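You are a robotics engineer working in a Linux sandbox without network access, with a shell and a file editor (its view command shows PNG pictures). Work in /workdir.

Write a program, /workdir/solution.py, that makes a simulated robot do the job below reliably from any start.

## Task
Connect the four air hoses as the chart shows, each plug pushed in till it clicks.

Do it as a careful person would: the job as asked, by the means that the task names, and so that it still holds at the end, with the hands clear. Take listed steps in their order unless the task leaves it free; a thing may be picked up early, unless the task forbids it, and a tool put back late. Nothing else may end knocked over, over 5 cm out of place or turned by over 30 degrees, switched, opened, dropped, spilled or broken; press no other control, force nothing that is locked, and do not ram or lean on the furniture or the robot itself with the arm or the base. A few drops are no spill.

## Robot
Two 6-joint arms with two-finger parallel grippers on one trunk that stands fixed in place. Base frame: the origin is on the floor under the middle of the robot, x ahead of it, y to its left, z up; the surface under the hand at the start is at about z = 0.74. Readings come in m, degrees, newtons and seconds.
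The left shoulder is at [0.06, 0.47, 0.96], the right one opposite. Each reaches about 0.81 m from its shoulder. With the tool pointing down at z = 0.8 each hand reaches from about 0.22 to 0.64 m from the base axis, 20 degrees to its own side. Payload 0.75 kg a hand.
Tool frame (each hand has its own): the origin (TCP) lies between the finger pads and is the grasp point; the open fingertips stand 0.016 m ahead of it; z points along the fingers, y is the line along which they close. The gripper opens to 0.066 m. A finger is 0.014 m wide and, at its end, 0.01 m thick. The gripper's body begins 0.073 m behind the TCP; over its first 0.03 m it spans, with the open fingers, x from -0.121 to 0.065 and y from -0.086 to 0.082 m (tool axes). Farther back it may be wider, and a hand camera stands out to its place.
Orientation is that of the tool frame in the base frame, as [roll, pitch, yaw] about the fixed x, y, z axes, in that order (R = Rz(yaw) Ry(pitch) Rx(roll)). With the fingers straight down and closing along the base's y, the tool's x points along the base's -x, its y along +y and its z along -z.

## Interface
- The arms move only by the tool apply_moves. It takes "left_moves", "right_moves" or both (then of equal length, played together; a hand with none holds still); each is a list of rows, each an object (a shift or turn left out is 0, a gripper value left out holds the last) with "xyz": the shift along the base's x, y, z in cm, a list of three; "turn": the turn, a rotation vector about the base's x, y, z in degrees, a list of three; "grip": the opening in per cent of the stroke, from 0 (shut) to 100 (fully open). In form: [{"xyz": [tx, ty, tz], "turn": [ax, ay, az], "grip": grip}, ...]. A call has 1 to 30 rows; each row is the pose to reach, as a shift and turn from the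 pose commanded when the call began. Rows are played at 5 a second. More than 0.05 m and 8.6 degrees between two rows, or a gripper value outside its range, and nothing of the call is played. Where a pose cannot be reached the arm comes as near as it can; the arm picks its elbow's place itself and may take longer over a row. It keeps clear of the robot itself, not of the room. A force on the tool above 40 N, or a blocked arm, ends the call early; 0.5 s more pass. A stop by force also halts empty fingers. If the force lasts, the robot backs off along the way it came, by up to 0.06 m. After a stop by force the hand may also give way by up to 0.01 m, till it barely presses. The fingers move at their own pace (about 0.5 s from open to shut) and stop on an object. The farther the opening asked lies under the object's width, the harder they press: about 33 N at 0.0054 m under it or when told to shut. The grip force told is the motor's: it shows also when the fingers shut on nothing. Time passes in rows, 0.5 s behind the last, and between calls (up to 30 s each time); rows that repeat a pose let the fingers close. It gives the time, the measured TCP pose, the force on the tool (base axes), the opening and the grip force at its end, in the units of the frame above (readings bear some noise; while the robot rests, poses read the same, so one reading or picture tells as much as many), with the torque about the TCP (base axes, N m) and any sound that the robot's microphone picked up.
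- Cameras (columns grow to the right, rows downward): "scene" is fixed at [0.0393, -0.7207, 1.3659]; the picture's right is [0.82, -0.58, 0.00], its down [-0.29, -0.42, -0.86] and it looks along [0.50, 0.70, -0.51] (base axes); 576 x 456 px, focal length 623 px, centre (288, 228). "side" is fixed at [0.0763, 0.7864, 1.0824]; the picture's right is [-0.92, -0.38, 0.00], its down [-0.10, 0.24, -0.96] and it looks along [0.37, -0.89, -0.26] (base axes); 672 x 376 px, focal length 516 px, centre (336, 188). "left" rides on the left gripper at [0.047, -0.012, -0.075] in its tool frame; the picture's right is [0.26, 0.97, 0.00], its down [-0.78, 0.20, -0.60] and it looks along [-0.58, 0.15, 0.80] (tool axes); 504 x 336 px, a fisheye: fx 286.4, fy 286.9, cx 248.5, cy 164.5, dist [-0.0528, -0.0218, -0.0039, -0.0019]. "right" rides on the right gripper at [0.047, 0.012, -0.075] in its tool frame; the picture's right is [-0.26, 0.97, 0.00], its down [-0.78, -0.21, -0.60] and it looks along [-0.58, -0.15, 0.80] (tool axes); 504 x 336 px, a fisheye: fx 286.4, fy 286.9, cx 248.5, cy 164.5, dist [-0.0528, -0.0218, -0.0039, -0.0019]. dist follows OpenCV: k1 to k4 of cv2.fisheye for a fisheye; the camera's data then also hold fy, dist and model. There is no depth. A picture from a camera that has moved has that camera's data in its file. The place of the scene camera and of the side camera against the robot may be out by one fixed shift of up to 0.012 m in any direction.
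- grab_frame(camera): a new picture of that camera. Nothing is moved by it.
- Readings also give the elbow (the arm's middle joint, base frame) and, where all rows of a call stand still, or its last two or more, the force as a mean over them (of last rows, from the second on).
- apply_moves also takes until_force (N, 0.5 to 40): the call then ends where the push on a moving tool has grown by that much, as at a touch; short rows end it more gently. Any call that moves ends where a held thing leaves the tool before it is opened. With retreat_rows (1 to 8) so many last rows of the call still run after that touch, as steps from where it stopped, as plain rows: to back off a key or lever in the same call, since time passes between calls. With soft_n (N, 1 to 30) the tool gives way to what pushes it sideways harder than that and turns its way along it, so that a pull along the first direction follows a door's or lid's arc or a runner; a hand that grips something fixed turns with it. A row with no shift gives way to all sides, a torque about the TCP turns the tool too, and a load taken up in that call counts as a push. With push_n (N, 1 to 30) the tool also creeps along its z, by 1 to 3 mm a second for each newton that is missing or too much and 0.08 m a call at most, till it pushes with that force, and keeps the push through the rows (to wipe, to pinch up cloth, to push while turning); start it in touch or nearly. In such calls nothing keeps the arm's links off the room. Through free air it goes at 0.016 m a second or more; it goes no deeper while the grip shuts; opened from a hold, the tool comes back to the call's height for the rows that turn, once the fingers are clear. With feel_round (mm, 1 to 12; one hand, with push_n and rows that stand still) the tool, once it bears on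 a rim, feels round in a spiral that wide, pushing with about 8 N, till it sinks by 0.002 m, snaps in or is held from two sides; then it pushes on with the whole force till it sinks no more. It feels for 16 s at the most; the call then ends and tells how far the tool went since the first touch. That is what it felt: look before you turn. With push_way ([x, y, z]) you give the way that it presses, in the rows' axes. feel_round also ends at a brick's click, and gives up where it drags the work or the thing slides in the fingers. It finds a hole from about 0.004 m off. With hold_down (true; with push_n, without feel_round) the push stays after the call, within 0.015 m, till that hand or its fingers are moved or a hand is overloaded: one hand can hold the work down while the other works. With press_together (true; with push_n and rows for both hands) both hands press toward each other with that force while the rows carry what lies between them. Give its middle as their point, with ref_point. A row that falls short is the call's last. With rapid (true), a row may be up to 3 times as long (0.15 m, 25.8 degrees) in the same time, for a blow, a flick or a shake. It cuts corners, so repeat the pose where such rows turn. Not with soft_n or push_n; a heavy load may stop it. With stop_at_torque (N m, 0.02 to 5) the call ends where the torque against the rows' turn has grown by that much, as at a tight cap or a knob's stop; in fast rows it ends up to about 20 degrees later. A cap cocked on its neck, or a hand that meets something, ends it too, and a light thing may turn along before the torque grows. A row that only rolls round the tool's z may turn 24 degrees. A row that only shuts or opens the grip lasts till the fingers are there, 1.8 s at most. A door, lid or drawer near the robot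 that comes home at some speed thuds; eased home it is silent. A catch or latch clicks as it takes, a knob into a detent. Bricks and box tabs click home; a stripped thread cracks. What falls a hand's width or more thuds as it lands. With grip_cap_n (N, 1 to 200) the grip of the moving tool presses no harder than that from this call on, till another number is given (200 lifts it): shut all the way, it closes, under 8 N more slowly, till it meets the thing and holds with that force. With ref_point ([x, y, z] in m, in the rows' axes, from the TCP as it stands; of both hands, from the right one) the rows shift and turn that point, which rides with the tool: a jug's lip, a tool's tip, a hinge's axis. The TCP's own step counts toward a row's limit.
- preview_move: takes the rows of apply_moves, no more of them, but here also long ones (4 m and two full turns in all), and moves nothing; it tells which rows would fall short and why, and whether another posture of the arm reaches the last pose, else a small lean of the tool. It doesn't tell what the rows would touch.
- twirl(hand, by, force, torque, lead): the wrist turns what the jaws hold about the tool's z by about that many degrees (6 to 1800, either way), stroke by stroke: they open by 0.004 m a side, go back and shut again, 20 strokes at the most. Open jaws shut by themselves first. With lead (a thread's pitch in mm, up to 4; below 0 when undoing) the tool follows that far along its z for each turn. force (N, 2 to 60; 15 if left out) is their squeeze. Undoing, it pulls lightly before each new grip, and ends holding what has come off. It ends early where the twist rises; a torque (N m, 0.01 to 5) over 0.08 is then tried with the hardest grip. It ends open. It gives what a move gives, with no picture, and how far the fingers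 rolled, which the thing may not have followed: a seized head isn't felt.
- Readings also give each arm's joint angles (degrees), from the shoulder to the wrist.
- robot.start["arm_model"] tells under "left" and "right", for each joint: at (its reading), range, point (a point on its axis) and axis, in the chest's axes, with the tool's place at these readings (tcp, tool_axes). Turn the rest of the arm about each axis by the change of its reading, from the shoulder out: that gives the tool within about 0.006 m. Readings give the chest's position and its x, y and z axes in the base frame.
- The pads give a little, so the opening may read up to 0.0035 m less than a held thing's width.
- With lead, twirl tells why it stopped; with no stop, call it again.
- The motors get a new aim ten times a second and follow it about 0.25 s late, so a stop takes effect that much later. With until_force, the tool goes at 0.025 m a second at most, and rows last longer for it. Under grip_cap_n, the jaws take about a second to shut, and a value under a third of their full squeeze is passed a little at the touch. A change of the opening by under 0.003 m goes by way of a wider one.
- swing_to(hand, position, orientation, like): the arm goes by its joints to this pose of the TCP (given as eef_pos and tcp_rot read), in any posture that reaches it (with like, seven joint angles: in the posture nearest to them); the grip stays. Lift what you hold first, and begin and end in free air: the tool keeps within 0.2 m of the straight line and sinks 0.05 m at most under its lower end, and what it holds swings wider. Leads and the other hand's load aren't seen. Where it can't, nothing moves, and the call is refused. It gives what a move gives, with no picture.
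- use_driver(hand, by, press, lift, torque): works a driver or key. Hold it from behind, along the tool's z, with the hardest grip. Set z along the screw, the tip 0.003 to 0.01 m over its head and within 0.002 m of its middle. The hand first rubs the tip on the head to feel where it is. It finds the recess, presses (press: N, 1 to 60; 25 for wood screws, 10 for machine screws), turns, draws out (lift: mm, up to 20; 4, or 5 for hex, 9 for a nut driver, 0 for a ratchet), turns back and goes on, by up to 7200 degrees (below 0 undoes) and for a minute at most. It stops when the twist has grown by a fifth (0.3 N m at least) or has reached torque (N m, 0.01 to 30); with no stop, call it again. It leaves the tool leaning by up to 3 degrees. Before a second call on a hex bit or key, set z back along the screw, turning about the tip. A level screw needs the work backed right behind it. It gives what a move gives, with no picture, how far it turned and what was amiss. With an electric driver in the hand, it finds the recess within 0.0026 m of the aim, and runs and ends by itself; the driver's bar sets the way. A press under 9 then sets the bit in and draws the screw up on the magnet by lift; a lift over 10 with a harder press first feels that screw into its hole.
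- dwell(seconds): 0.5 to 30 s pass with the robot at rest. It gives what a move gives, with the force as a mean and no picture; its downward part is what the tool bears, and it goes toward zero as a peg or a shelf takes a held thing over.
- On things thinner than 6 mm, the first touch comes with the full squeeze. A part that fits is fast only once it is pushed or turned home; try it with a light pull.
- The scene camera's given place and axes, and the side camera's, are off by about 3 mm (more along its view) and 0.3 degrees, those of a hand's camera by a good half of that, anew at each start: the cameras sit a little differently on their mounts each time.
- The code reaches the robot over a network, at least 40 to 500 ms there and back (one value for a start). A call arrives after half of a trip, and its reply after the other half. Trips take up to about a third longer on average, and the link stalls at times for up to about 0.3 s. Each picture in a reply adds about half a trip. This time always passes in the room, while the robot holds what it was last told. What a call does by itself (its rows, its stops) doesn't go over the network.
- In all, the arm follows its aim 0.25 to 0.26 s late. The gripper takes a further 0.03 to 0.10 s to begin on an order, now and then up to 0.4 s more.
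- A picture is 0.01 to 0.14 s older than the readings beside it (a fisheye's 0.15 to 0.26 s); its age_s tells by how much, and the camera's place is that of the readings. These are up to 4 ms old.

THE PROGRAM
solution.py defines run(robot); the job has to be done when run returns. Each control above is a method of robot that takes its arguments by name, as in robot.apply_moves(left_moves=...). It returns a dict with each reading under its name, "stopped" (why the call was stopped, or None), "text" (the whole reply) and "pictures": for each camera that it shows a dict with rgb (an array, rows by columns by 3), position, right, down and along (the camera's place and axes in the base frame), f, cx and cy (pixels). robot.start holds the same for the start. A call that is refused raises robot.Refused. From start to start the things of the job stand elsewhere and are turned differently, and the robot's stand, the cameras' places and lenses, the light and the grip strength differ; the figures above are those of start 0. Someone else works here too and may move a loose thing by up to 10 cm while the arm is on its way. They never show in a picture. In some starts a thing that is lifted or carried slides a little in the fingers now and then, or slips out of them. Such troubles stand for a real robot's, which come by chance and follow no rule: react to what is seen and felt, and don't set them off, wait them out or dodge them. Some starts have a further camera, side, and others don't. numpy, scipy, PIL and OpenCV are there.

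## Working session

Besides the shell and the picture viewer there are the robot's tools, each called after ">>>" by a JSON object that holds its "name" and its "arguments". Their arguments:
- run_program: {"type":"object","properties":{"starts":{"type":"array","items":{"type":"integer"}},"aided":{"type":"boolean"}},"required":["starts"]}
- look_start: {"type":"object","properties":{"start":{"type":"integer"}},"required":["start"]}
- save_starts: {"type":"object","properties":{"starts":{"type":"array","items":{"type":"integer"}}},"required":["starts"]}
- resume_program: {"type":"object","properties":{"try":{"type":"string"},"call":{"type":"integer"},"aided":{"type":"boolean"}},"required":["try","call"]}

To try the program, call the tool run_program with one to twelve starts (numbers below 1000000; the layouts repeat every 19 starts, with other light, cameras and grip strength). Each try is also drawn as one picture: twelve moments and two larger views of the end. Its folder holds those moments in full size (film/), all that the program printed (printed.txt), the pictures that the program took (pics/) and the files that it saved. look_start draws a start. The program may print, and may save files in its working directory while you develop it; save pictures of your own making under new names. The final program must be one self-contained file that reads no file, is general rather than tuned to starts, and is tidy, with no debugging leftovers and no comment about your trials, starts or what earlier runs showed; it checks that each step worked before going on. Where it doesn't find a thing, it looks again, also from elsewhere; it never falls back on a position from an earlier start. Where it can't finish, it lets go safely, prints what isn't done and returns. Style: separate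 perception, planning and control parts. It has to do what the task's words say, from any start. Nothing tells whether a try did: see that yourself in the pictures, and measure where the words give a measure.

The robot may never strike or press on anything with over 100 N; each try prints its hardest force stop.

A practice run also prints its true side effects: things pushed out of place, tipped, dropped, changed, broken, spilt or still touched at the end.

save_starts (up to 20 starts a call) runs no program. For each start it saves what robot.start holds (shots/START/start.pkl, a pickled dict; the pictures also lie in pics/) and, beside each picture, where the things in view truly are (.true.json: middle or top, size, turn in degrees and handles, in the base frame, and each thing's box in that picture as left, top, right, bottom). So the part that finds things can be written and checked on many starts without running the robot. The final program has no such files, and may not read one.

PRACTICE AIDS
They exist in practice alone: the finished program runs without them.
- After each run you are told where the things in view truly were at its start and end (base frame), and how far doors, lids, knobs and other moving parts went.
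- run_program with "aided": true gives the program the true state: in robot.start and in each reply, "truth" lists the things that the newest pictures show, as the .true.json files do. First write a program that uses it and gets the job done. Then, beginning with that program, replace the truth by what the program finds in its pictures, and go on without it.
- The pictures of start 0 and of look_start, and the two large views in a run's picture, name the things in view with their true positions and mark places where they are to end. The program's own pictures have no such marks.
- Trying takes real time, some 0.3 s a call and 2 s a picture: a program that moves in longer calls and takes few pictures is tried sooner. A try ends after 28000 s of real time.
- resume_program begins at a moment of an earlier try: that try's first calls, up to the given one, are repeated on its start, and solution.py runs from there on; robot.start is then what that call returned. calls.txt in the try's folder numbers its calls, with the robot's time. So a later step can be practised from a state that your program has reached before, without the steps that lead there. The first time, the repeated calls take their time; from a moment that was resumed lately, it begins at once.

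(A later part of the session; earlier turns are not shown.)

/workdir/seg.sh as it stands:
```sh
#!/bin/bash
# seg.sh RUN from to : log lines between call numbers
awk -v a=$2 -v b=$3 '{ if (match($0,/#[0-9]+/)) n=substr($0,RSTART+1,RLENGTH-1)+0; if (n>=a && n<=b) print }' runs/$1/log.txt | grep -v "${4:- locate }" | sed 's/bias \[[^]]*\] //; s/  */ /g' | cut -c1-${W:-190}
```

View /workdir/v/a.png

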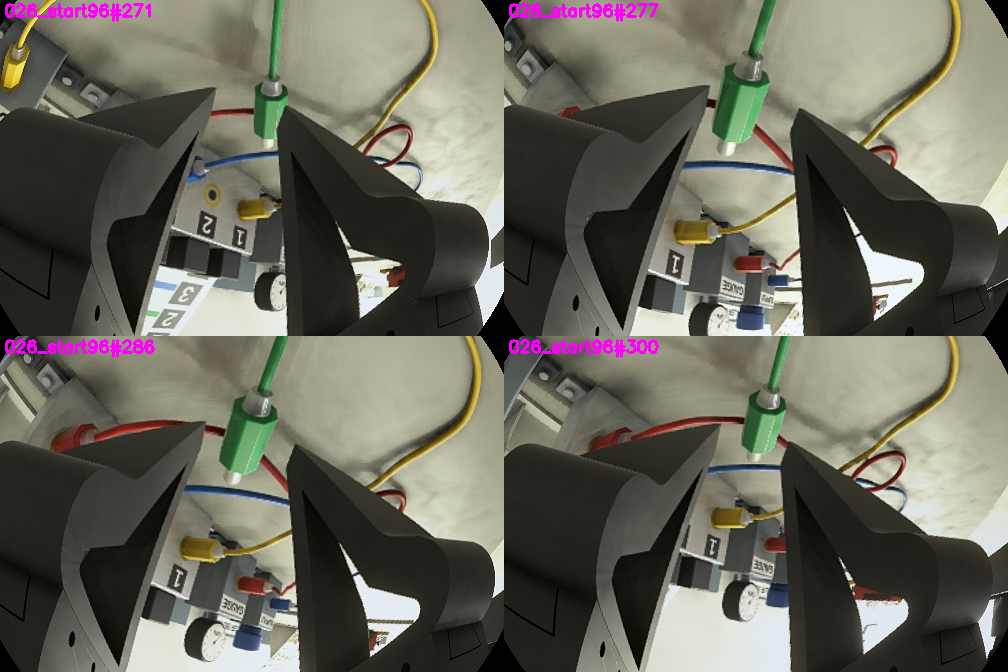

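```bash
cd /workdir && ./seg.sh 026_start96 310 400 | head -90; cat src/p5_control.py
```

```text
 #310 l t=555 [320.89 59.98 939.95] miss [ 0.85 0.04 -0.04] F [ 6.3 -13.1 0.1] w 0.0661
 #311 plugs g3 0.420 0.063 0.749 50 l2.5 
STEP #311 ('green', 3, '(0.4203 0.0632 0.7485) yaw 50.2 pitch 0.8', 'left barrel 0.024 (16, 0, 0) cost 9.0 direct 1')
 known g3 0.420 0.063 0.749 50 l2.5 stale []
 #312 l t=559 [404.92 46.41 820.6 ] miss [-0.94 0.68 -0.18] F [-9. 14.7 0.7] w 0.0241
 #313 plugs g3 0.409 0.061 0.767 55 l2.4 
 #314 l t=561 [382.88 39.08 835.66] miss [-2.41 -2.02 0.94] F [ 6.8 -15.1 -2.6] w 0.0309
 #315 plugs g3 0.409 0.061 0.766 54 l2.4 
 REGARD left barrel 0.031 (22, -7, 0) cost 8.0 direct 1 (0.4089 0.0611 0.7663) yaw 53.8 pitch 9.3 grip (0.4078 0.0595 0.7660) yaw 53.8 pitch 9.3
 #316 l t=564 [401.34 54.44 792.15] miss [ 2.54 1.84 -0.48] F [ 0.9 -1.8 3.6] w 0.0309
 #317 plugs 
!! Setback: the green plug isn't where it was.
 #318 l t=567 [386.75 41.96 833.63] miss [-0.57 -1.7 0.13] F [ 1.6 -0.9 -6.3] w 0.0309
 #319 l t=570 [319.92 58.35 940.17] miss [-0.11 -1.6 0.18] F [ 5.9 -12.8 -0.6] w 0.0659
 #320 plugs g3 0.421 0.064 0.748 49 l2.5 
STEP #320 ('green', 3, '(0.4209 0.0636 0.7483) yaw 48.5 pitch 0.8', "left barrel's ends 0.037 (22, 0, -90) cost 9.9 direct 0")
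 known g3 0.421 0.064 0.748 49 l2.5 stale []
 #321 l t=574 [397.54 84.59 826.37] miss [ 0.32 0.04 -0.23] F [ 0.1 -1. 4.1] w 0.037
 #322 plugs g3 0.410 0.062 0.765 54 l2.5 
 #323 l t=579 [388.28 32.46 829.48] miss [-0.18 0.38 -0.29] F [-7.5 15.6 0.9] w 0.0241
 #324 plugs g3 0.409 0.060 0.767 54 l2.4 
 REGARD left barrel 0.024 (28, 0, 0) cost 9.2 direct 1 (0.4091 0.0603 0.7668) yaw 54.4 pitch 10.6 grip (0.4079 0.0587 0.7664) yaw 54.4 pitch 10.6
 #325 l t=581 [400.91 47.42 792.37] miss [ 0.8 -0.12 0.4 ] F [ 1.5 -1.3 3.7] w 0.0241
 #326 plugs 
!! Setback: the green plug isn't where it was.
 #327 l t=584 [386.14 31.22 825.28] miss [-2.68 1. -6.85] F [-4.3 10.7 -1.6] w 0.0241
 #328 l t=587 [320.38 59.52 939.39] miss [ 0.35 -0.42 -0.6 ] F [ 7. -13.2 -0.3] w 0.0662
 #329 plugs g3 0.421 0.063 0.748 48 l2.5 
STEP #329 ('green', 3, '(0.4207 0.0632 0.7484) yaw 48.4 pitch 1.1', "left barrel's ends 0.037 (22, 0, -90) cost 9.9 direct 0")
 known g3 0.421 0.063 0.748 48 l2.5 stale []
 #330 l t=591 [397.54 84.37 828.06] miss [0.48 0.14 1.36] F [ 0.4 -1.5 3.7] w 0.0373
 #331 plugs g3 0.410 0.061 0.764 55 l2.5 
 #332 l t=593 [382.82 78.79 843.23] miss [-1.1 -0.97 0.58] F [ 7.6 -9.4 -5.4] w 0.0373
 #333 plugs g3 0.409 0.061 0.764 48 l2.5 
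 REGARD left barrel's ends 0.037 (22, 0, -90) cost 9.9 direct 0 (0.4095 0.0612 0.7643) yaw 47.8 pitch 4.4 grip (0.4095 0.0612 0.7643) yaw 47.8 pitch 4.4
 #334 l t=596 [399.28 70.34 800.62] miss [ 0.76 -0.84 -0.3 ] F [-6.5 7.2 3. ] w 0.0373
 #335 plugs g3 0.409 0.062 0.765 54 l2.4 
 REGARD left barrel's ends 0.037 (22, 0, -90) cost 9.9 direct 0 (0.4095 0.0619 0.7653) yaw 54.2 pitch 12.4 grip (0.4095 0.0619 0.7653) yaw 54.2 pitch 12.4
 #336 l t=599 [404.52 66.6 783.48] miss [0.96 0.47 0.14] F [-5.4 7.5 3.7] w 0.0373
 #337 grip 0 () 25.8 0.0 F [-4.7 5.3 3.6] (0.4055 0.0655 0.7840) yaw 144.3 pitch -22.3
!! Setback: the fingers closed to 0.0 mm, not on the green barrel's ends alone.
 #338 grip 0.011 () 0.0 0.0108 F [-3.7 4.4 3. ] (0.4054 0.0653 0.7839) yaw 144.3 pitch -22.3
 #339 l t=604 [391.39 75.46 825.28] miss [-0.2 0.12 -0.22] F [ 6.6 -9. -6.9] w 0.0108
 #340 l t=606 [319.47 60.09 941.71] miss [-0.56 0.14 1.72] F [ 0.5 -0.4 -5.4] w 0.0658
 #341 plugs g3 0.413 0.057 0.748 54 l2.5 
STEP #341 ('green', 3, '(0.4131 0.0571 0.7482) yaw 53.7 pitch 0.6', 'left barrel 0.031 (16, 0, 0) cost 10.3 direct 1')
 known g3 0.413 0.057 0.748 54 l2.5 stale []
 #342 l t=609 [400.8 38.33 819.69] miss [ 1.14 -0.36 -1.08] F [-10.7 15.7 1.1] w 0.0309
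 #343 plugs g3 0.405 0.055 0.762 58 l2.4 
 REGARD left barrel 0.031 (22, 0, 0) cost 11.1 direct 1 (0.4053 0.0552 0.7624) yaw 57.8 pitch 6.6 grip (0.4043 0.0535 0.7621) yaw 57.8 pitch 6.6
 #344 l t=612 [399.14 44.06 790.11] miss [ 0.53 -0.2 1.11] F [-8.3 15.8 3. ] w 0.0309
 #345 plugs g3 0.405 0.054 0.763 58 l2.4 
 REGARD left barrel 0.031 (22, 0, 0) cost 11.1 direct 1 (0.4050 0.0538 0.7632) yaw 58.2 pitch 6.2 grip (0.4040 0.0521 0.7630) yaw 58.2 pitch 6.2
 #346 l t=615 [400.64 48.83 772.16] miss [-1.65 -0.33 0.87] F [ 1.3 -2.1 3.9] w 0.0309
 #347 grip 0 () 32.1 0.0156 F [-2.5 2.3 3.7] (0.4006 0.0494 0.7708) yaw -121.6 pitch -22.4
 #348 l t=618 [401.31 49.8 795.81] miss [ 0.58 0.41 -0.01] F [ 2.7 -2.4 -6.3] w 0.0156
 #349 held [-4.12 0.64 13.65] lean 12.0 yaw 0.2 firm True snared False w 0.0156
 #350 l t=622 [452.69 121.97 892.49] miss [-0.4 -0.04 0.01] F [ 11.6 -11.2 -1.5] w 0.0156
 #351 l t=625 [452.93 124.12 792.09] miss [-0.16 2.11 -0.4 ] F [ 2. -1.4 3.6] w 0.0155
 #352 held [-4.39 0.75 14.1 ] lean 11.4 yaw -0.3 firm True snared False w 0.0155
 SIGHT (array([-17.7 , 2.09, -0.29]), 0)
 #353 l t=627 [464.2 120.12 792.87] miss [ 0.32 -1.81 -0.58] F [-8.6 8.6 2.3] w 0.0155
 #354 held [-3.82 0.55 12.77] lean 13.1 yaw 0.1 firm True snared False w 0.0155
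 SIGHT (array([-7.54, -2.06, 0.17]), 0)
 #355 l t=629 [468.82 123.09 792.26] miss [0.27 0.9 0.19] F [ 11.1 -11.2 -5.7] w 0.0155
 #356 press 5 miss [-6.77 -1.88 6.89] [ 0.02 0.19 -0.08] lack [-1.36 -0.9 -1.5 -0.93 -0.68 -0.31] F [-17.8 12.3 0. ] w 0.0155
 ENTER False [ 0.17 -1.8 7.27] nudge [0. 0.5]
 #357 l t=633 [453.08 120.99 791.38] miss [-0.28 -1.11 -0.19] F [ 10.3 -10.5 -5.9] w 0.0155
 #358 l t=636 [453.41 122.45 891.03] miss [ 0.06 0.36 -0.54] F [ 1.3 -2.8 -6.2] w 0.0155
 #359 l t=639 [453.47 122.61 791.88] miss [0.11 0.52 0.31] F [-1.4 1.6 3.6] w 0.0155
 #360 held [-4.03 0.66 13.54] lean 13.0 yaw -0.3 firm True snared False w 0.0155
 SIGHT (array([-17.48, 0.49, -0.37]), 0)
 #361 l t=641 [464.03 121.32 793.59] miss [ 0.04 -0.71 0.12] F [-8.7 9.1 2. ] w 0.0155
 #362 held [-3.77 0.56 12.98] lean 13.3 yaw -0.3 firm True snared False w 0.0155
 SIGHT (array([-7.34, -0.94, 1.61]), 0)
 #363 l t=643 [469.28 121.55 792.65] miss [ 0.76 -0.6 -0.32] F [-7.7 7.6 3.1] w 0.0155
 #364 press 5 miss [ 1.01 0.27 -0.53] [-0.05 -0.05 -0.02] lack [-0.95 -0.65 -0.81 -0.69 -0.63 -0.01] F [-15.9 10.2 2.6] w 0.0156
 ENTER True [8.02 0.29 0.7 ] nudge [0. 1.2]
 #365 press 9 miss [-0.97 -0.27 0.47] [-0.02 -0.04 -0.3 ] lack [-1.88 -0.41 -1.36 -1.02 -0.83 -0.49] F [-22.1 12.6 5.3] w 0.0156
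 #366 heard: snap
 #366 press 14 miss [ 0.19 -0.21 0.17] [ 0.17 -0.34 -0.39] lack [-2.74 -0.48 -1.72 -1.3 -0.68 -0.64] F [-17.5 6.1 4.3] w 0.0156
 #367 press 0 miss [ 0.19 -0.16 0.49] [ 0.18 -0.14 -0.38] lack [ 0.03 -1.18 -0.59 -0.12 0.17 -0.21] F [-1.3 0.4 -0.5] w 0.0156
 PUSH True [14.21 -0.02 0.58]
 #368 grip 0.0266 () 0.1 0.0267 F [ 1.8 -0.6 -1.1] (0.4860 0.1228 0.7927) yaw -178.9 pitch -13.5
 #369 l t=653 [476.29 121.36 836.32] miss [ 0.81 -1.35 -0.16] F [ 10. -11.1 -5.3] w 0.0267
 #370 PORTS {3: np.float64(13.8)}
STEP #370 None
 known stale []
INSPECT #370
 #371 l t=656 [407.46 118.9 889.04] miss [ 1.34 -1.06 -0.95] F [ 7.7 -11.6 -2.8] w 0.0654
# ======================================================================================
# Control
# ======================================================================================

class Setback(Exception):
    """A step that didn't work and may be tried again."""


def attempt(step):
    """Do a step; returns whether it worked, and tells why if it didn't."""
    try:
        step()
    except Setback as setback:
        print(f"Setback: {setback}.")
        return False
    return True


class Link:
    """The robot, its latest readings, and how many plugs it has heard click in and pop out."""

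    def __init__(self, robot):
        self.robot, self.readings, self.clicks, self.pops = robot, robot.start, 0, 0

    def _listen(self, reply):
        heard = " ".join(line for line in reply["text"].splitlines() if line.startswith("heard"))
        self.clicks += "snap" in heard or "click" in heard
        self.pops += "pop" in heard
        return reply

    def move(self, hand, rows, **options):
        """Play rows; returns why they were stopped, or None."""
        try:
            self.readings = self._listen(self.robot.apply_moves(**{hand + "_moves": rows}, **options))
        except self.robot.Refused as refusal:
            return f"refused: {refusal}"
        return self.readings["stopped"]

    def stay(self, hand):
        """Make the pose that is read the commanded one; returns whether the robot did so."""
        try:
            self.readings = self._listen(self.robot.swing_to(
                hand=hand, position=self.readings[hand + "_eef_pos"],
                orientation=self.readings[hand + "_tcp_rot"], like=self.readings[hand + "_joint angles"]))
        except self.robot.Refused:
            return False
        return not self.readings["stopped"]

    def read_pose(self, hand):
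        rotation = Rotation.from_euler("xyz", self.readings[hand + "_tcp_rot"], degrees=True)
        return frame(rotation.as_matrix(), self.readings[hand + "_eef_pos"])


class Arm:
    """Moves one arm to true poses. Its joints sag under load and stop short by their friction,
    so the aim leads the goal by both, and by what the last free move still lacked."""

    SAG = np.radians([0, 0.141, 0.131, 0, 0.5, 0])
    FRICTION = np.radians([0.115, 0.12, 0.4, 0.2, 0.16, 0.2])
    FRICTION_BY_LOAD = np.radians([0, 0.087, 0, 0, 0, 0])
    STIFFNESS = np.array([110, 400, 340, 80, 100, 40])
    STILL = np.radians([0.06, 0.06, 0.08, 0.12, 0.1, 0.15])
    MOST_BIAS = (0.004, np.radians(1.6))  # At the tool, and in a joint.

    def __init__(self, hand, link, calibration):
        self.hand, self.link, self.calibration = hand, link, calibration
        self.chain = calibration.chains[hand]
        self.aim, self.aim_known = self.joints, False
        self.ways, self.bias, self.bias_at = np.zeros(6), np.zeros(6), self.joints
        self.hold, self.trail = None, []

    @property
    def joints(self):
        return self.chain.solve(self.link.read_pose(self.hand))

    @property
    def tool(self):
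        return self.calibration.tool(self.hand, self.joints)

    @property
    def opening(self):
        return self.link.readings[self.hand + "_width"]

    @property
    def squeezes(self):
        return self.link.readings[self.hand + "_grasp_force"] > 1.5

    @property
    def holds(self):
        return self.hold is not None and self.opening > 0.85 * self.hold.part.widths[0]

    @property
    def force(self):
        return np.array(self.link.readings[self.hand + "_wrist_force"])

    def _lead(self, joints):
        load = self.chain.holding_torques(joints)
        return self.SAG * load + self.ways * (self.FRICTION + self.FRICTION_BY_LOAD * np.abs(load))

    def _bias(self, joints):
        return self.bias * np.exp(-(np.abs(joints - self.bias_at)[:3].max() / np.radians(15)) ** 2)

    def _find_aim(self):
        """At the start and after a stop the robot's aim isn't known; set it anew."""
        if not self.aim_known:
            joints = self.joints
            self.aim_known = self.link.stay(self.hand)
            if self.aim_known:
                self.aim = joints

    def follow(self, path, pace=0.03, opening=None, touching=False):
        """Go through these joint readings in rows of about the length pace."""
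        self._find_aim()
        aims, joints, driven = [], self.joints, np.zeros(6, bool)
        for goal in path:
            moving = np.abs(goal - joints) > self.STILL
            self.ways = np.where(moving, np.sign(goal - joints), self.ways)
            joints, driven = np.where(moving, goal, joints), driven | moving
            aims.append(goal + self._lead(goal) + self._bias(goal))
        self._play(aims, pace, opening)
        joints = self.joints
        miss = twist_between(self.chain.forward(joints), self.chain.forward(path[-1]))
        if np.linalg.norm(miss[:3]) > 0.014 or np.linalg.norm(miss[3:]) > np.radians(5):
            self.aim_known = False
            raise Setback(f"the {self.hand} arm didn't get where it should")
        if not touching:
            self._learn(joints, driven)

    def _learn(self, joints, driven):
        lacking, known = self.aim - joints - self._lead(joints), self._bias(joints)
        shift = distance(self.chain.forward(joints), self.chain.forward(joints + lacking))
        lacking /= max(1, *np.divide((shift, np.abs(lacking).max()), self.MOST_BIAS))
        self.bias, self.bias_at = known + 0.7 * driven * (lacking - known), joints

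    def line(self, *goals, pace=0.015, **options):
        """Go straight from one true pose to the next."""
        poses = [self.tool]
        for goal in goals:
            start, twist = poses[-1], twist_between(poses[-1], goal)
            count = int(max(np.linalg.norm(twist[:3]) / pace, np.linalg.norm(twist[3:]) / 0.08)) + 1
            poses += [twisted(start, share * twist) for share in np.linspace(0, 1, count + 1)[1:]]
        self.follow([self.calibration.joints(self.hand, pose) for pose in poses[1:]], **options)

    def press(self, *stages):
        """For each pose and force: aim at the pose, and as far beyond as the joints give under the force."""
        self._find_aim()
        aims = []
        for goal, force in stages:
            joints = self.calibration.joints(self.hand, goal)
            give = self.chain.torques(joints, force) / self.STIFFNESS
            aims.append(joints + self._lead(joints) + self._bias(joints) + give)
        self._play(aims, 0.008, None)

    def retrace(self):
        """Go back along the last way, from as far as the arm has got."""
        self._find_aim()
        joints = self.joints
        reached = np.argmin([np.linalg.norm(aim - joints) for aim in self.trail])
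        self._play(self.trail[reached::-1], 0.02, None)

    def relax(self, goal):
        self.ways = np.zeros(6)
        self.press((goal, np.zeros(3)))

    def grip(self, opening, squeeze=FULL_SQUEEZE):
        if self.link.move(self.hand, [{"grip": 100 * opening / FULL_OPENING}] * 2, grip_cap_n=squeeze):
            self.aim_known = False

    def _play(self, aims, pace, opening):
        steps = [step for first, second in zip([self.aim] + aims, aims)
                 for step in self._steps(first, second, pace)]
        self.trail = [self.aim, *steps]
        for first in range(0, len(steps), 28):
            batch = steps[first:first + 28]
            origin, rows = self.chain.forward(self.aim), []
            for joints in batch + batch[-1:]:
                twist = twist_between(origin, self.chain.forward(joints))
                shift, rotation = twist.reshape(2, 3) @ origin[:3, :3].T
                rows.append({"xyz": (100 * shift).tolist(), "turn": np.degrees(rotation).tolist()})
            if opening is not None:
                rows[0]["grip"] = 100 * opening / FULL_OPENING
            stopped = self.link.move(self.hand, rows)
            if stopped:
                self.aim, self.aim_known = self.joints, False
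                raise Setback(f"the {self.hand} arm: {stopped}")
            self.aim = batch[-1]

    def _steps(self, first, second, pace):
< truncated lines 279-280 >
...second, 9)]
        twists = np.array([twist_between(a, b) for a, b in zip(poses, poses[1:])]).reshape(-1, 2, 3)
        shift, angle = 8 * np.linalg.norm(twists, axis=2).max(axis=0)
        count = max(shift / pace, angle / np.radians(7.5), np.abs(second - first).max() / np.radians(12))
        return np.linspace(first, second, int(count) + 2)[1:]


class Eyes:
    """Takes pictures with the hand cameras and keeps calibration, chart and bench up to date."""

    MOST_VIEWS = 24

    def __init__(self, link, calibration, chart, bench):
        self.link, self.calibration, self.chart, self.bench = link, calibration, chart, bench
        self.blanks = {hand: Picture(link.robot.start["pictures"][hand], calibration.mount(hand),
                                     np.eye(4), FULL_OPENING) for hand in HANDS}

    def picture(self, arm):
        data = self.link.robot.grab_frame(camera=arm.hand)["pictures"][arm.hand]
        return Picture(data, arm.tool @ self.calibration.mount(arm.hand), arm.tool, arm.opening)

    def imagine(self, hand, tool):
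        """A picture that tells what would be in view from this pose, past the open fingers."""
        self.blanks[hand].camera = tool @ self.calibration.mount(hand)
        return self.blanks[hand]

    def locate(self, arm, picture, taken=()):
        """The fixture's pose as the picture shows it, or None; an empty hand calibrates on it."""
        fixture, spread = self.calibration.fixture, self.calibration.spread(arm.hand, arm.joints)
        doubt, start = np.sqrt(np.diag(spread)[:3].max()), None
        if doubt > 0.003 and not self.bench.home:
            start = match_rings(picture, fixture, spread, 5 if doubt > 0.012 else 2)
            if start is None:
                return None
        fit = fit_face(picture, fixture, 4 * spread, [*self.bench.home, *taken], start)
        if fit is None or fit.edges < 25 or fit.support < 0.6:
            return None
        seen = inverse(picture.camera) @ fit.pose
        if not arm.hold and self.calibration.count(arm.hand) < self.MOST_VIEWS:
            self.calibration.add_view(arm.hand, arm.joints, seen, fit.information)
            picture.tool, picture.camera = arm.tool, arm.tool @ self.calibration.mount(arm.hand)
        return picture.camera @ seen

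    def look(self, arm, plates=False, rows=False):
        """Look at the table, and read the plates or the chart's rows if told; returns the plugs seen."""
        picture = self.picture(arm)
        seen = self.locate(arm, picture)
        if plates and seen is not None:
            self.chart.read_plates(picture, seen)
        if rows and self.calibration.count(arm.hand):
            self.chart.read_rows(picture, self.calibration.fixture)
        if self.calibration.count(arm.hand) < 2:
            return []
        return self.bench.update(picture, self.calibration.fixture)

    def look_at_held(self, arm, just_lifted=False):
        """Measure the arm's hold anew; returns the fixture's pose as seen past the plug, or None."""
        hold, colour = arm.hold, arm.hold.plug.colour
        if not arm.holds:
            raise Setback(f"the {colour} plug slipped out of the fingers")
        if hold.part is ENDS and just_lifted:
            hold.snared = is_covered(self.picture(arm), colour, arm.tool @ hold.pose)
        if hold.part is not SIDES:
            return None
        picture = self.picture(arm)
        found = find_held_plug(picture, colour, squared(hold.pose), arm.opening)
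        hold.pose, hold.firm = found or (hold.pose, False)
        hold.snared |= just_lifted and is_snared(picture, colour, picture.tool @ hold.pose)
        hold.firm &= not hold.snared
        hold.doubtful |= found is None
        for corners in (BARREL, NIPPLE):
            picture.hidden |= grown(picture.silhouette(carry(picture.tool @ hold.pose, corners)), 3)
        return self.locate(arm, picture)

    def look_at_ports(self, arm, colours):
        """For those of the ports that are well in view: how deep a plug of its colour is in, or None."""
        picture = self.picture(arm)
        seen = self.locate(arm, picture, colours)
        fixture = self.calibration.fixture if seen is None else seen
        return {port: find_seated_plug(picture, colour, fixture, port)
                for port, colour in colours.items() if shows_port(picture, fixture, port)}


class Hands:
    """The arms' skills: going places, picking, laying down and inserting."""

    PARKED = (0.34, 0.36, 0.96, -90, 0)
    NUDGES = 0.001 * np.array([(0, 0.5), (0, 1.2), (0, 0), (0, -0.9), (1.3, 0.4), (-1.3, 0.4)])
    # Depths of the tip and forces along the port. A light push from the first touch on lets the
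    # tip slide into the bore; a bare feed would let the soft waist carry it off sideways.
    FEEDS = ((-0.002, 1.5), (-0.0015, 3), (-0.0005, 4), (0.0005, 4), (0.0015, 4.5), (0.003, 5),
             (0.005, 5), (0.007, 5))
    PUSHES = ((0.011, 9), (0.014, 14), (0.014, 19), (0.014, 24))

    def __init__(self, link, calibration, planner, eyes):
        self.link, self.planner, self.eyes = link, planner, eyes
        self.arms = {hand: Arm(hand, link, calibration) for hand in HANDS}
        # The ports whose plugs have clicked, and those that a taut hose may have pulled at since.
        self.clicked, self.strained = set(), set()

    # --- going places ---

    def go(self, arm, goal, opening=None, height=0.0):
        """Take a clear way to the goal. A hand whose load is held back returns the way it came."""
        widest = round(max(arm.opening, opening or 0), 3)
        path = self.planner.route(arm.hand, arm.tool, goal, widest, arm.hold and arm.hold.pose, height)
        if path is None:
            raise Setback(f"there is no clear way for the {arm.hand} hand")
        try:
            arm.follow(path, pace=0.02 if arm.hold else 0.04, opening=opening)
        except Setback:
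            if arm.holds:
                attempt(arm.retrace)
            raise

    def park(self, hand):
        arm, pose = self.arms[hand], look_out(hand, *self.PARKED)
        if distance(arm.tool, pose) > 0.03:
            self.go(arm, pose, FULL_OPENING)

    def take_turn(self, hand):
        """This hand's arm, with the other one out of its way."""
        self.park(other_hand(hand))
        return self.arms[hand]

    def _carry(self, arm, goal, height):
        """Lift the plug to this height, take it across and lower it to the goal."""
        try:
            self.go(arm, goal, height=height + goal[2, 3] - (goal @ arm.hold.pose)[2, 3])
        except Setback:
            arm.hold.doubtful = True
            self.strained |= self.clicked
            raise

    # --- picking and laying down ---

    def pick(self, step):
        """Take the step's plug off the table."""
        arm = self.take_turn(step.grasp.hand)
        self.go(arm, backed(step.grasp.tool, HOVER), step.grasp.grip.opening)
        self._regard(arm, step, HOVER)
        arm.line(backed(step.grasp.tool, 0.02), opening=step.grasp.grip.opening)
        self._regard(arm, step, 0.02)
        arm.line(backed(step.grasp.tool, 0.012), step.grasp.tool, pace=0.006,
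                 opening=step.grasp.grip.opening, touching=True)
        self._close_on(arm, step.grasp.grip.part, step.plug)
        arm.line(moved(arm.tool, 0.025 * Z), pace=0.008)
        self.eyes.look_at_held(arm, just_lifted=True)

    def _regard(self, arm, step, back):
        """Look at the plug from just behind its grasp, and follow it if it lies elsewhere."""
        plug = step.plug
        for _ in range(3):
            if plug not in self.eyes.look(arm) and step.grasp.grip.part is not HOSE:
                raise Setback(f"the {plug.colour} plug isn't where it was")
            grasp = self.planner.best_grasp(arm.hand, plug, like=step.grasp)
            if grasp is None:
                raise Setback(f"the {plug.colour} plug can't be grasped as it lies")
            step.grasp, goal = grasp, backed(grasp.tool, back)
            twist = twist_between(arm.tool, goal)
            if np.linalg.norm(twist[:2]) < 0.15 * back + 0.002 and np.linalg.norm(twist[3:]) < 0.15:
                return
            if back < HOVER:
                arm.line(backed(arm.tool, 0.025))
                self.go(arm, backed(goal, 0.025), grasp.grip.opening)
                arm.line(goal)
            else:
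                self.go(arm, goal, grasp.grip.opening)
        raise Setback(f"the {plug.colour} plug doesn't stay where it is seen")

    @staticmethod
    def _close_on(arm, part, plug):
        hold = Hold(arm.hand, arm.tool, part, plug)
        arm.grip(0)
        if not part.widths[0] < arm.opening < part.widths[1]:
            raise Setback(f"the fingers closed to {1000 * arm.opening:.1f} mm, "
                          f"not on the {plug.colour} {part.name} alone")
        if part.squeeze < FULL_SQUEEZE:
            arm.grip(0, part.squeeze)
        arm.hold = hold

    def set_aside(self, arm):
        """Lay a held plug down where it can be grasped well or, if it may be caught, where it lay.
        Returns whether one was laid down. One that sticks in a port is left there."""
        shunned = []
        while arm.holds and len(shunned) < 3 and self._tip(arm)[0] < 0.003:
            spot = None if arm.hold.doubtful else self.planner.best_spot(arm.hold, shunned)
            shunned.append(flattened(arm.hold.plug.pose) if spot is None else spot)
            if attempt(lambda: self._lay_down(arm, shunned[-1])):
                return True
        return False

    def _tip(self, arm):
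        """Where the held plug's tip is in the fixture's frame; far off unless it is level with the ports."""
        tip = carry(inverse(self.planner.calibration.fixture) @ arm.tool @ arm.hold.pose, PLUG_TIP * X)
        return tip if abs(tip[2]) < 0.012 and arm.hold.part is SIDES else -X

    def _lay_down(self, arm, spot):
        hold = arm.hold

        def laying_pose():
            tool = spot @ inverse(hold.resting)
            lowest = min(carry(tool, finger_points(hold.part.widths[1]))[:, 2].min() - 0.001,
                         carry(tool @ hold.pose, PLUG_POINTS)[:, 2].min() + 0.002)
            return moved(tool, max(0, TABLE_Z - lowest) * Z)

        if self._tip(arm)[0] > -0.008:
            arm.line(moved(arm.tool, -STAND_OFF * X), pace=0.006)
        height = min(CARRY_Z, TABLE_Z + 0.03 + 0.3 * distance(arm.tool, laying_pose()))
        self._carry(arm, moved(laying_pose(), 0.022 * Z), height)
        self.eyes.look_at_held(arm)
        arm.line(laying_pose(), pace=0.006, touching=True)
        if arm.tool[2, 3] > laying_pose()[2, 3] + 0.008 and not hold.doubtful:
            arm.line(moved(arm.tool, 0.015 * Z))
            raise Setback(f"something lies under the {hold.plug.colour} plug")
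        hold.plug.pose = spot
        self.let_go(arm)

    @staticmethod
    def let_go(arm):
        arm.hold = None
        if arm.squeezes:
            arm.grip(arm.opening + 0.011)
        if arm.tool[2, 3] < TABLE_Z + 0.06:
            arm.line(backed(arm.tool, 0.045))

    # --- inserting ---

    def insert(self, arm, planned):
        """Bring the held plug to its port and push it home; returns whether it clicked."""
        approach = arm.hold.firm and self.planner.approach_with(arm.hold, tight=planned)
        for nudge in self.NUDGES:
            if approach:
                self._come_before_port(arm, approach)
                approach = self._sight(arm, approach)
            if approach:
                arm.line(approach.tool(-0.007, nudge), pace=0.008)
                approach = self._sight(arm, approach)
            if not approach:
                return False
            self._enter(arm, approach, nudge)
            if approach.entered(arm.tool) and self._latch(arm, approach):
                return True
            arm.line(approach.tool(-STAND_OFF), pace=0.008)
        return False

    def _come_before_port(self, arm, approach):
        """Come from above, so that the hoses that are connected stay under the plug, not ahead of it."""
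        before = approach.tool(-STAND_OFF)
        rise = 0.1 if approach.port in VALVE_PORTS else 0.04
        self._carry(arm, self.planner.highest(arm.hand, before, rise), CARRY_Z)
        arm.line(before)

    def _sight(self, arm, earlier):
        """The approach anew, by plug and port as one picture shows them."""
        seen = self.eyes.look_at_held(arm)
        approach = arm.hold.firm and self.planner.approach(arm.hand, earlier.port, arm.hold.pose,
                                                           True, earlier.roll)
        if approach:
            mouths = [carry(fixture, PORT_Y[approach.port] * Y)
                      for fixture in (approach.fixture, earlier.fixture if seen is None else seen)]
            approach.fixture = moved(approach.fixture, mouths[1] - mouths[0])
        return approach

    def _enter(self, arm, approach, nudge):
        """Feed the tip into the bore."""
        arm.line(approach.tool(-0.0028, nudge), pace=0.0025, touching=True)
        arm.press(*[(approach.tool(depth, nudge), force * approach.fixture[:3, 0])
                    for depth, force in self.FEEDS])

    def _latch(self, arm, approach):
        """Push harder by steps until the plug clicks; returns whether it has clicked.
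        One that has clicked before is spared the hardest push."""
        clicks = self.link.clicks
        for depth, force in self.PUSHES[:-1] if approach.port in self.clicked else self.PUSHES:
            pressed = attempt(lambda: arm.press((approach.tool(depth), force * approach.fixture[:3, 0])))
            if not pressed or self.link.clicks > clicks or np.linalg.norm(arm.force) > 35:
                break
        attempt(lambda: arm.relax(approach.tool(min(approach.tip(arm.tool)[0], NIPPLE_LENGTH))))
        if self.link.clicks > clicks:
            self.clicked.add(approach.port)
        self.strained.discard(approach.port)
        return approach.port in self.clicked

    def press_seated(self, plug):
        """Push on a plug that sits in its port. One that hasn't clicked is drawn out and put in again."""
        hand, approach = self.planner.strongest_approach(plug.port)
        if approach is None:
            raise Setback(f"the seated {plug.colour} plug is out of reach")
        arm, tool = self.take_turn(hand), approach.tool(approach.tip(plug.pose @ inverse(approach.held))[0])
        self.go(arm, backed(tool, HOVER), 0.03)
        arm.line(backed(tool, 0.02))
        arm.line(tool, pace=0.006)
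        self._close_on(arm, SIDES, plug)
        if not self._latch(arm, approach):
            arm.line(approach.tool(-STAND_OFF), pace=0.008)
            self.eyes.look_at_held(arm)
            self.insert(arm, True)


def look_out(hand, x, y, z, yaw, lean):
    """A pose to look from, given for the left hand and mirrored for the right one."""
    return frame(tool_axes(*np.radians([SIDE[hand] * yaw, lean])), (x, SIDE[hand] * y, z))
```

```bash
cd /workdir && cat src/p2_plugs.py
```

```text
# --- plugs ----------------------------------------------------------------------------

@dataclass(eq=False)
class Plug:
    """A loose plug. lead is the evidence that its pose's x points at the nipple."""
    colour: str
    pose: np.ndarray
    lead: float
    seen_from: float
    port: int = None


def near_metal(picture, pose):
    """Corners round the nipple or ferrule, whichever is on the camera's side of the barrel."""
    end = np.sign(carry(inverse(pose), picture.camera[:3, 3])[0])
    return carry(pose, prism(0.0048, end * BARREL_HALF, end * 0.03))


def barrel_outline(picture, colour, visible):
    """The outline of a barrel, for fit_outline; visible(points, pixels) tells what may be used."""
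    def outline(pose):
        corners = picture.project(carry(pose, BARREL))
        hull = cv2.convexHull(corners.astype(np.float32), returnPoints=False).ravel()
        points, normals = [], []
        for first, second in zip(hull, np.roll(hull, -1)):
            edge = corners[second] - corners[first]
            count = int(np.linalg.norm(edge) / 2.2 + 0.3)
            normal = unit(edge[::-1] * (1, -1))
            normal *= np.sign(normal @ (corners[first] - corners.mean(axis=0)))
            for share in (np.arange(count) + 0.75) / (count + 0.5):
                points.append(BARREL[first] + share * (BARREL[second] - BARREL[first]))
                normals.append(normal)
        points, normals = np.reshape(points, (-1, 3)), np.reshape(normals, (-1, 2))
        pixels = picture.project(carry(pose, points))
        metal = picture.silhouette(near_metal(picture, pose))
        keep = visible(carry(pose, points), pixels + 1.5 * normals) & (sample(metal * 1.0, pixels) < 0.5)
        return points[keep], normals[keep], np.full(keep.sum(), colour)
    return outline


def match_barrel(picture, evidence, poses, leeway):
    """Of barrels that share a middle, the one that best covers the evidence, shifted by up to
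    leeway pixels: its pose, the pixel of its middle and the share that it covers."""
    middle = picture.project(poses[0][:3, 3])
    outlines = [picture.project(carry(pose, BARREL)) - middle for pose in poses]
    rim = max(2, round(picture.size_at(poses[0][:3, 3], 0.003)))
    half = int(np.abs(outlines).max()) + rim + 1
    size = 2 * (half + leeway) + 1
    shift = np.float32([[1, 0, half + leeway - middle[0]], [0, 1, half + leeway - middle[1]]])
    patch = cv2.warpAffine(evidence, shift, (size, size))
    best = (None, None, -np.inf)
    for pose, outline in zip(poses, outlines):
        inside = fill_hull(np.zeros((2 * half + 1,) * 2, np.uint8), outline + half) > 0
        metal = fill_hull(np.zeros((2 * half + 1,) * 2, np.uint8),
                          picture.project(near_metal(picture, pose)) - middle + half) > 0
        template = ((1.5 * inside - 0.5 * grown(inside, rim)) * ~(metal & inside)).astype(np.float32)
        scores = cv2.matchTemplate(patch, template, cv2.TM_CCORR)
        _, score, _, place = cv2.minMaxLoc(scores)
        if score > best[2]:
            best, area = (pose, middle + np.array(place) - leeway, score), (template > 0).sum()
    return best[0], best[1], best[2] / area


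def colour_evidence(picture, colour):
    """1 where the colour shows, -1 where it doesn't, 0 where that can't be told."""
    unsure = picture.hidden | picture.other_colours(colour)
    return np.where(unsure, 0, np.where(picture.masks[colour], 1, -1)).astype(np.float32)


def hose_lead(picture, colour, pose):
    """From -1 to 1: how much more hose shows behind the barrel than ahead of it."""
    barrel = picture.silhouette(carry(pose, BARREL))
    level = np.percentile(picture.layers[colour][barrel], 60)
    covered = grown(barrel, 2) * 1.0
    along, across = np.meshgrid(np.linspace(0.025, 0.042, 8), np.linspace(-1, 1, 9), indexing="ij")
    shares = []
    for end in (-1, 1):
        stub = np.dstack([end * along, across * (0.002 + 0.3 * (along - 0.025)), -0.15 * (along - 0.025)])
        pixels = picture.project(carry(pose, stub))
        seen = (picture.shows(pixels, 1) & (sample(covered, pixels) == 0)).all(axis=1)
        strength = np.clip((sample(picture.layers[colour], pixels).max(axis=1) / level - 0.12) / 0.25, 0, 1)
        shares.append(np.where(seen, strength, 0.5).mean())
    return shares[0] - shares[1]


FLAT_SPREAD = np.diag(np.r_[0.006, 0.006, 0.0012, 1e-4, np.radians([3, 15])] ** 2)
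PROPPED_SPREAD = np.diag(np.r_[0.008, 0.008, 0.008, np.radians([8, 12, 15])] ** 2)


def fit_lying_plug(picture, colour, rough, radius, needed):
    """A plug's pose near a rough one, flat on the table or else propped up on something;
    None unless the needed share of its outline is found."""
    outline = barrel_outline(picture, colour, lambda points, at: picture.shows(at, 2))
    reaches = (max(3, round(radius / 4)), 3, 2, 2)
    fit = fit_outline(picture, outline, rough, FLAT_SPREAD, reaches)
    if radius > 10 and not (fit and fit.support > 0.7):
        propped = fit_outline(picture, outline, rough, PROPPED_SPREAD, reaches[:1] + reaches)
        if (propped and -0.002 < propped.pose[2, 3] - rough[2, 3] < 0.02
                and propped.support > 0.1 + (fit.support if fit else 0)):
            fit = propped
    return fit.pose if fit and fit.support > needed and fit.edges > 3.3 * needed * radius else None


def find_lying_plugs(picture, colour, allowed, known):
    """The plugs of one colour on the table: where the allowed pixels show a thick patch of it,
    and at the known places, where a glint or a neighbour may hide part of a barrel."""
    level = TABLE_Z + BARREL_RADIUS
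    evidence = colour_evidence(picture, colour)
    solid = picture.masks[colour] | (bridged(picture.masks[colour], 9) & picture.other_colours(colour))
    thickness = cv2.distanceTransform((solid & allowed).astype(np.uint8), cv2.DIST_L2, 5)
    pixels = np.argwhere(thickness > 2.1)[:, ::-1]
    places = picture.on_level(pixels, level)
    fullness = thickness[pixels[:, 1], pixels[:, 0]] / picture.size_at(places, BARREL_RADIUS)
    plugs = []

    def examine(place, needed):
        radius = picture.size_at(place, BARREL_RADIUS)
        poses = [lying_pose(*place[:2], yaw) for yaw in np.radians(np.arange(0, 180, 10))]
        pose, middle, covered = match_barrel(picture, evidence, poses, int(1.5 * radius))
        pose = frame(pose[:3, :3], picture.on_level(middle, level))
        used = grown(picture.silhouette(carry(pose, BARREL)), 2)
        fullness[used[pixels[:, 1], pixels[:, 0]]] = 0
        pose = fit_lying_plug(picture, colour, pose, radius, needed) if covered > 0.5 else None
        if pose is not None and all(distance(pose, plug.pose) > 0.013 for plug in plugs):
            evidence[used] = 0
            lead = hose_lead(picture, colour, pose)
            plugs.append(Plug(colour, pose if lead >= 0 else reversed_pose(pose), abs(lead),
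                              picture.range_to(pose[:3, 3])))

    for _ in range(8):
        if not len(pixels) or fullness.max() < 0.47:
            break
        peak = np.minimum(fullness, 1.1).argmax()
        fullness[peak] = 0
        examine(places[peak], 0.6)
    for pose in known:
        if (picture.range_to(pose[:3, 3]) < 0.22 and picture.shows(picture.project(pose[:3, 3]))
                and all(distance(pose, plug.pose) > 0.013 for plug in plugs)):
            examine(pose[:3, 3], 0.4)
    return plugs


HELD_SPREAD = np.diag(np.r_[0.003, 0.0015, 0.003, np.radians([4, 8, 1.5])] ** 2)
BLUR_GROWTH = 1.013  # A barrel's outline shows this much too large, and so too near.


def fit_rolled_barrel(picture, colour, guesses, spread, visible):
    """The best fit of a near barrel whose turn about its axis is unsure, or None.
    A later guess has to fit clearly better than an earlier one."""
    level = np.median(picture.layers[colour][picture.silhouette(carry(guesses[-1], BARREL))])
    outline = barrel_outline(picture, colour, visible)
    best, needed = None, 0.5
    for guess, roll in itertools.product(guesses, np.radians([0, 15, -15])):
        fit = fit_outline(picture, outline, guess @ frame(turn(X, roll)), spread, (7, 5, 3, 2, 2),
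                          faintest=0.1 * level)
        if fit and fit.support > needed:
            best, needed = fit, fit.support + 0.04
    return best


def find_held_plug(picture, colour, expected, opening):
    """The plug's pose in the tool's frame and whether it lies well between the pads; or None."""
    eye = carry(inverse(picture.tool), picture.camera[:3, 3])

    def visible(points, pixels):
        sight = carry(inverse(picture.tool), points) - eye
        share = (np.sign(eye[1]) * (opening / 2 - 0.001) - eye[1]) / (sight[:, 1] + 1e-9)
        x, _, z = (eye + share[:, None] * sight).T
        behind_finger = (share > 0) & (z < 0.0175) & (np.abs(x) < 0.0075 + 0.3 * (0.016 - z))
        return ~behind_finger & np.all((pixels > 2) & (pixels < np.array(picture.shape[::-1]) - 3), axis=1)

    poses = [picture.tool @ frame(turn(Y, pitch) @ expected[:3, :3], expected[:3, 3])
             for pitch in np.radians(np.arange(-40, 41, 8))]
    pose, middle, covered = match_barrel(picture, colour_evidence(picture, colour), poses, 35)
    pose = frame(pose[:3, :3], picture.camera[:3, 3] + picture.rays(middle) * picture.range_to(pose[:3, 3]))
    fit = fit_rolled_barrel(picture, colour, [picture.tool @ expected, pose], HELD_SPREAD, visible)
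    if fit is None and covered < 0.4:
        return None
    held = inverse(picture.tool) @ (fit.pose if fit else pose)
    axis, place = held[:3, 0], eye + BLUR_GROWTH * (held[:3, 3] - eye)
    firm = (fit is not None and opening < 0.0174 and abs(axis[1]) < 0.1
            and abs(place[0]) < 0.012 and place[2] < 0.017)
    return held_pose(axis, place), firm


OVER_NIPPLE = np.array(list(itertools.product((0.02, 0.034), (-0.008, 0.008), (0.002, 0.014))))


def hose_patch(picture, pose):
    """How many pixels a piece of hose fills here that is as long as it is thick."""
    return picture.size_at(pose[:3, 3], 2 * HOSE_RADIUS) ** 2


def is_covered(picture, colour, pose):
    """Whether a hose of another colour shows on a plug's barrel."""
    others = np.any([picture.masks[other] for other in COLOURS if other != colour], axis=0)
    return others[picture.silhouette(carry(pose, BARREL))].sum() > hose_patch(picture, pose)


def is_snared(picture, colour, pose):
    """Whether a hose runs between the fingers, over the held plug; its own shows only beyond the barrel."""
    beyond = picture.silhouette(carry(pose, OVER_NIPPLE)) & ~grown(picture.silhouette(carry(pose, BARREL)), 3)
    return is_covered(picture, colour, pose) or picture.masks[colour][beyond].sum() > hose_patch(picture, pose)


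SEATED_SPREAD = np.diag(np.r_[0.003, 0.0005, 0.0005, np.radians([6, 1.5, 1.5])] ** 2)


def shows_port(picture, fixture, port):
    """Whether a plug in this port would show near, whole and from the side."""
    pose = port_pose(fixture, port)
    sight = carry(inverse(pose), picture.camera[:3, 3])
    return (np.linalg.norm(sight) < 0.24 and abs(unit(sight)[0]) < 0.85
            and picture.shows(picture.project(carry(pose, BARREL))).mean() > 0.8)


def find_seated_plug(picture, colour, fixture, port):
    """How deep the tip of a plug of this colour is in the port, or None if there is none."""
    def coverage(depth):
        inside = picture.silhouette(carry(port_pose(fixture, port, depth), BARREL)) & ~picture.hidden
        return picture.masks[colour][inside].mean() if inside.any() else 0

    depth = max(np.arange(NIPPLE_LENGTH, 0, -0.002), key=coverage)
    if coverage(depth) < 0.5:
        return None
    fit = fit_rolled_barrel(picture, colour, [port_pose(fixture, port, depth)], SEATED_SPREAD,
                            lambda points, pixels: picture.shows(pixels, 2))
    return carry(inverse(fixture) @ fit.pose, PLUG_TIP * X)[0] if fit else depth


class Bench:
    """What is known of the table: the loose plugs, the plugs that are home and where hoses lie."""

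    CELL = 0.002
    CORNER = np.array([0.16, -0.6])

    def __init__(self):
        self.loose = []
        self.home = {}
        self.fresh, self.covered = set(), set()
        cells = np.dstack(np.mgrid[:250, :600])
        self.grid = np.dstack([self.CORNER + self.CELL * cells, np.full(cells.shape[:2], TABLE_Z + 0.003)])
        self.hoses = {colour: np.zeros(cells.shape[:2], bool) for colour in COLOURS}
        self.surveyed = np.zeros(cells.shape[:2], bool)

    def disturb(self):
        """Things may have moved: nothing counts as freshly seen any more."""
        self.fresh.clear()
        self.covered.clear()
        self.surveyed[:] = False

    def seat(self, port, colour):
        self.loose = [plug for plug in self.loose if plug.port != port]
        self.home[port] = colour

    def wanted(self, colour):
        return 2 - list(self.home.values()).count(colour)

    def accounted_for(self):
        """Whether every plug that isn't home has been seen since the last thing was moved."""
        return all(sum(plug.colour == colour and plug in self.fresh for plug in self.loose)
                   >= self.wanted(colour) for colour in COLOURS)

    def worth_of_pictures(self, fixture):
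        """A function that tells how much a picture would add about the loose plugs."""
        stale = [plug.pose[:3, 3] for plug in self.loose if plug not in self.fresh]
        missing = sum(map(self.wanted, COLOURS)) - len(self.loose)
        cells = self.grid[::8, ::8][~self.surveyed[::8, ::8]]
        cells = cells[(np.abs(cells[:, 0] - fixture[0, 3] + 0.15) < 0.15) & (np.abs(cells[:, 1]) < 0.45)]
        points = np.vstack([*stale, cells])
        weights = np.r_[np.ones(len(stale)), np.full(len(cells), (0.1 + missing) / 400)]
        return lambda picture: weights @ (picture.shows(picture.project(points), 14)
                                          & (picture.range_to(points) < 0.46))

    @staticmethod
    def _background(picture, fixture):
        """The pixels where the fixture or what lies beyond it shows."""
        pixels = np.dstack(np.mgrid[:picture.shape[0]:4, :picture.shape[1]:4][::-1])
        places = picture.on_level(pixels, TABLE_Z)
        beyond = (carry(inverse(fixture), places)[..., 0] > 0.05) | (picture.range_to(places) > 0.6)
        beyond = cv2.resize(beyond.astype(np.uint8), picture.shape[::-1], interpolation=cv2.INTER_NEAREST)
        return fixture_silhouette(picture, fixture) | (beyond > 0)

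    def update(self, picture, fixture):
        """Take in what a picture shows of the table; returns the plugs in it."""
        for port, corners in itertools.product(self.home, (1.15 * BARREL, prism(0.004, -0.042, 0))):
            picture.hidden |= picture.silhouette(carry(port_pose(fixture, port), corners))
        blocked = picture.hidden | self._background(picture, fixture)
        found = [plug for colour in COLOURS if self.wanted(colour) for plug in find_lying_plugs(
            picture, colour, ~blocked, [plug.pose for plug in self.loose if plug.colour == colour])]
        for plug in found + self.loose:
            picture.traces[plug.colour] &= ~grown(picture.silhouette(carry(plug.pose, 1.15 * BARREL)), 3)
        self._update_hoses(picture, blocked)
        found = self._merge(found)
        self.fresh.update(found)
        self.covered.update(plug for plug in found if picture.range_to(plug.pose[:3, 3]) < 0.19
                            and is_covered(picture, plug.colour, plug.pose))
        self.loose = [plug for plug in self.loose if plug in found or not self._gone(picture, plug)]
        for colour in COLOURS:
            plugs = sorted((plug for plug in self.loose if plug.colour == colour),
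                           key=lambda plug: (plug not in self.fresh, plug.seen_from))
            self.loose = [plug for plug in self.loose if plug not in plugs[self.wanted(colour):]]
        return [plug for plug in found if plug in self.loose]

    def _merge(self, sightings):
        """The known plugs that the sightings belong to; the rest become known."""
        gaps = np.reshape([min(0.03, distance(seen.pose, plug.pose) + (seen.colour != plug.colour))
                           for seen in sightings for plug in self.loose], (len(sightings), len(self.loose)))
        known = {row: self.loose[column] for row, column in zip(*linear_sum_assignment(gaps))
                 if gaps[row, column] < 0.03}
        for row, plug in known.items():
            seen = sightings[row]
            alike = plug.pose[:3, 0] @ seen.pose[:3, 0]
            lead = seen.lead + (np.sign(alike) * min(plug.lead, 1.5) if abs(alike) > 0.7 else 0)
            if not (plug in self.fresh and plug.seen_from < 0.7 * seen.seen_from and alike * lead > 0
                    and distance(plug.pose, seen.pose) < 0.01):
                plug.pose = seen.pose if lead >= 0 else reversed_pose(seen.pose)
                plug.seen_from = seen.seen_from
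            plug.lead = abs(lead)
        self.loose += [seen for row, seen in enumerate(sightings) if row not in known]
        return [known.get(row, seen) for row, seen in enumerate(sightings)]

    @staticmethod
    def _gone(picture, plug):
        """Whether the picture shows the plug's place, and too little of its colour there."""
        corners = carry(plug.pose, BARREL)
        if picture.range_to(plug.pose[:3, 3]) > 0.5 or not picture.shows(picture.project(corners)).all():
            return False
        return picture.masks[plug.colour][picture.silhouette(corners)].mean() < 0.3

    def _update_hoses(self, picture, blocked):
        pixels = picture.project(self.grid)
        steep = picture.range_to(self.grid) < min(0.5, 2.4 * (picture.camera[2, 3] - TABLE_Z))
        seen = steep & picture.shows(pixels) & (picture.flattened(blocked, self.grid) == 0)
        self.surveyed |= seen
        for colour in COLOURS:
            self.hoses[colour][seen] = picture.flattened(picture.traces[colour], self.grid)[seen] > 0.5

    def clutter(self, points, colours=COLOURS):
        """The share of these places on the table where a hose of these colours lies."""
        cells = np.round((points[:, :2] - self.CORNER) / self.CELL).astype(int)
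        rows, columns = np.clip(cells, 0, np.array(self.grid.shape[:2]) - 1).T
        return np.mean(np.any([self.hoses[colour][rows, columns] for colour in colours], axis=0))

    def hose_pieces(self, colour):
        """The poses of the straight pieces of a hose; x runs along it, one way or the other."""
        points, pieces = self.grid[self.hoses[colour]][:, :2], []
        for seed in points[::4]:
            near = points[np.linalg.norm(points - seed, axis=1) < 0.015]
            if len(near) < 15 or any(np.linalg.norm(seed - piece[:2, 3]) < 0.01 for piece in pieces):
                continue
            (across, along), axes = np.linalg.eigh(np.cov(near.T))
            if along > max(0.007 ** 2, 4 * across):
                pieces.append(lying_pose(*near.mean(axis=0), np.arctan2(*axes[::-1, 1]), HOSE_RADIUS))
        return pieces

    def hose_behind(self, plug):
        """The pieces of hose that lead up to a plug in a plain curve, with x toward it."""
        pieces = []
        for piece in self.hose_pieces(plug.colour):
            chord = carry(plug.pose, PLUG_TAIL * X) - piece[:3, 3]
            piece = piece if piece[:3, 0] @ chord > 0 else reversed_pose(piece)
            bend = angle_about(Z, plug.pose[:3, 0], chord)
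            if (0.03 < np.linalg.norm(chord) < 0.1 and abs(bend) < 0.8
                    and abs(angle_about(Z, plug.pose[:3, 0], piece[:3, 0]) - 1.5 * bend) < 0.45):
                pieces.append(piece)
        return pieces
```

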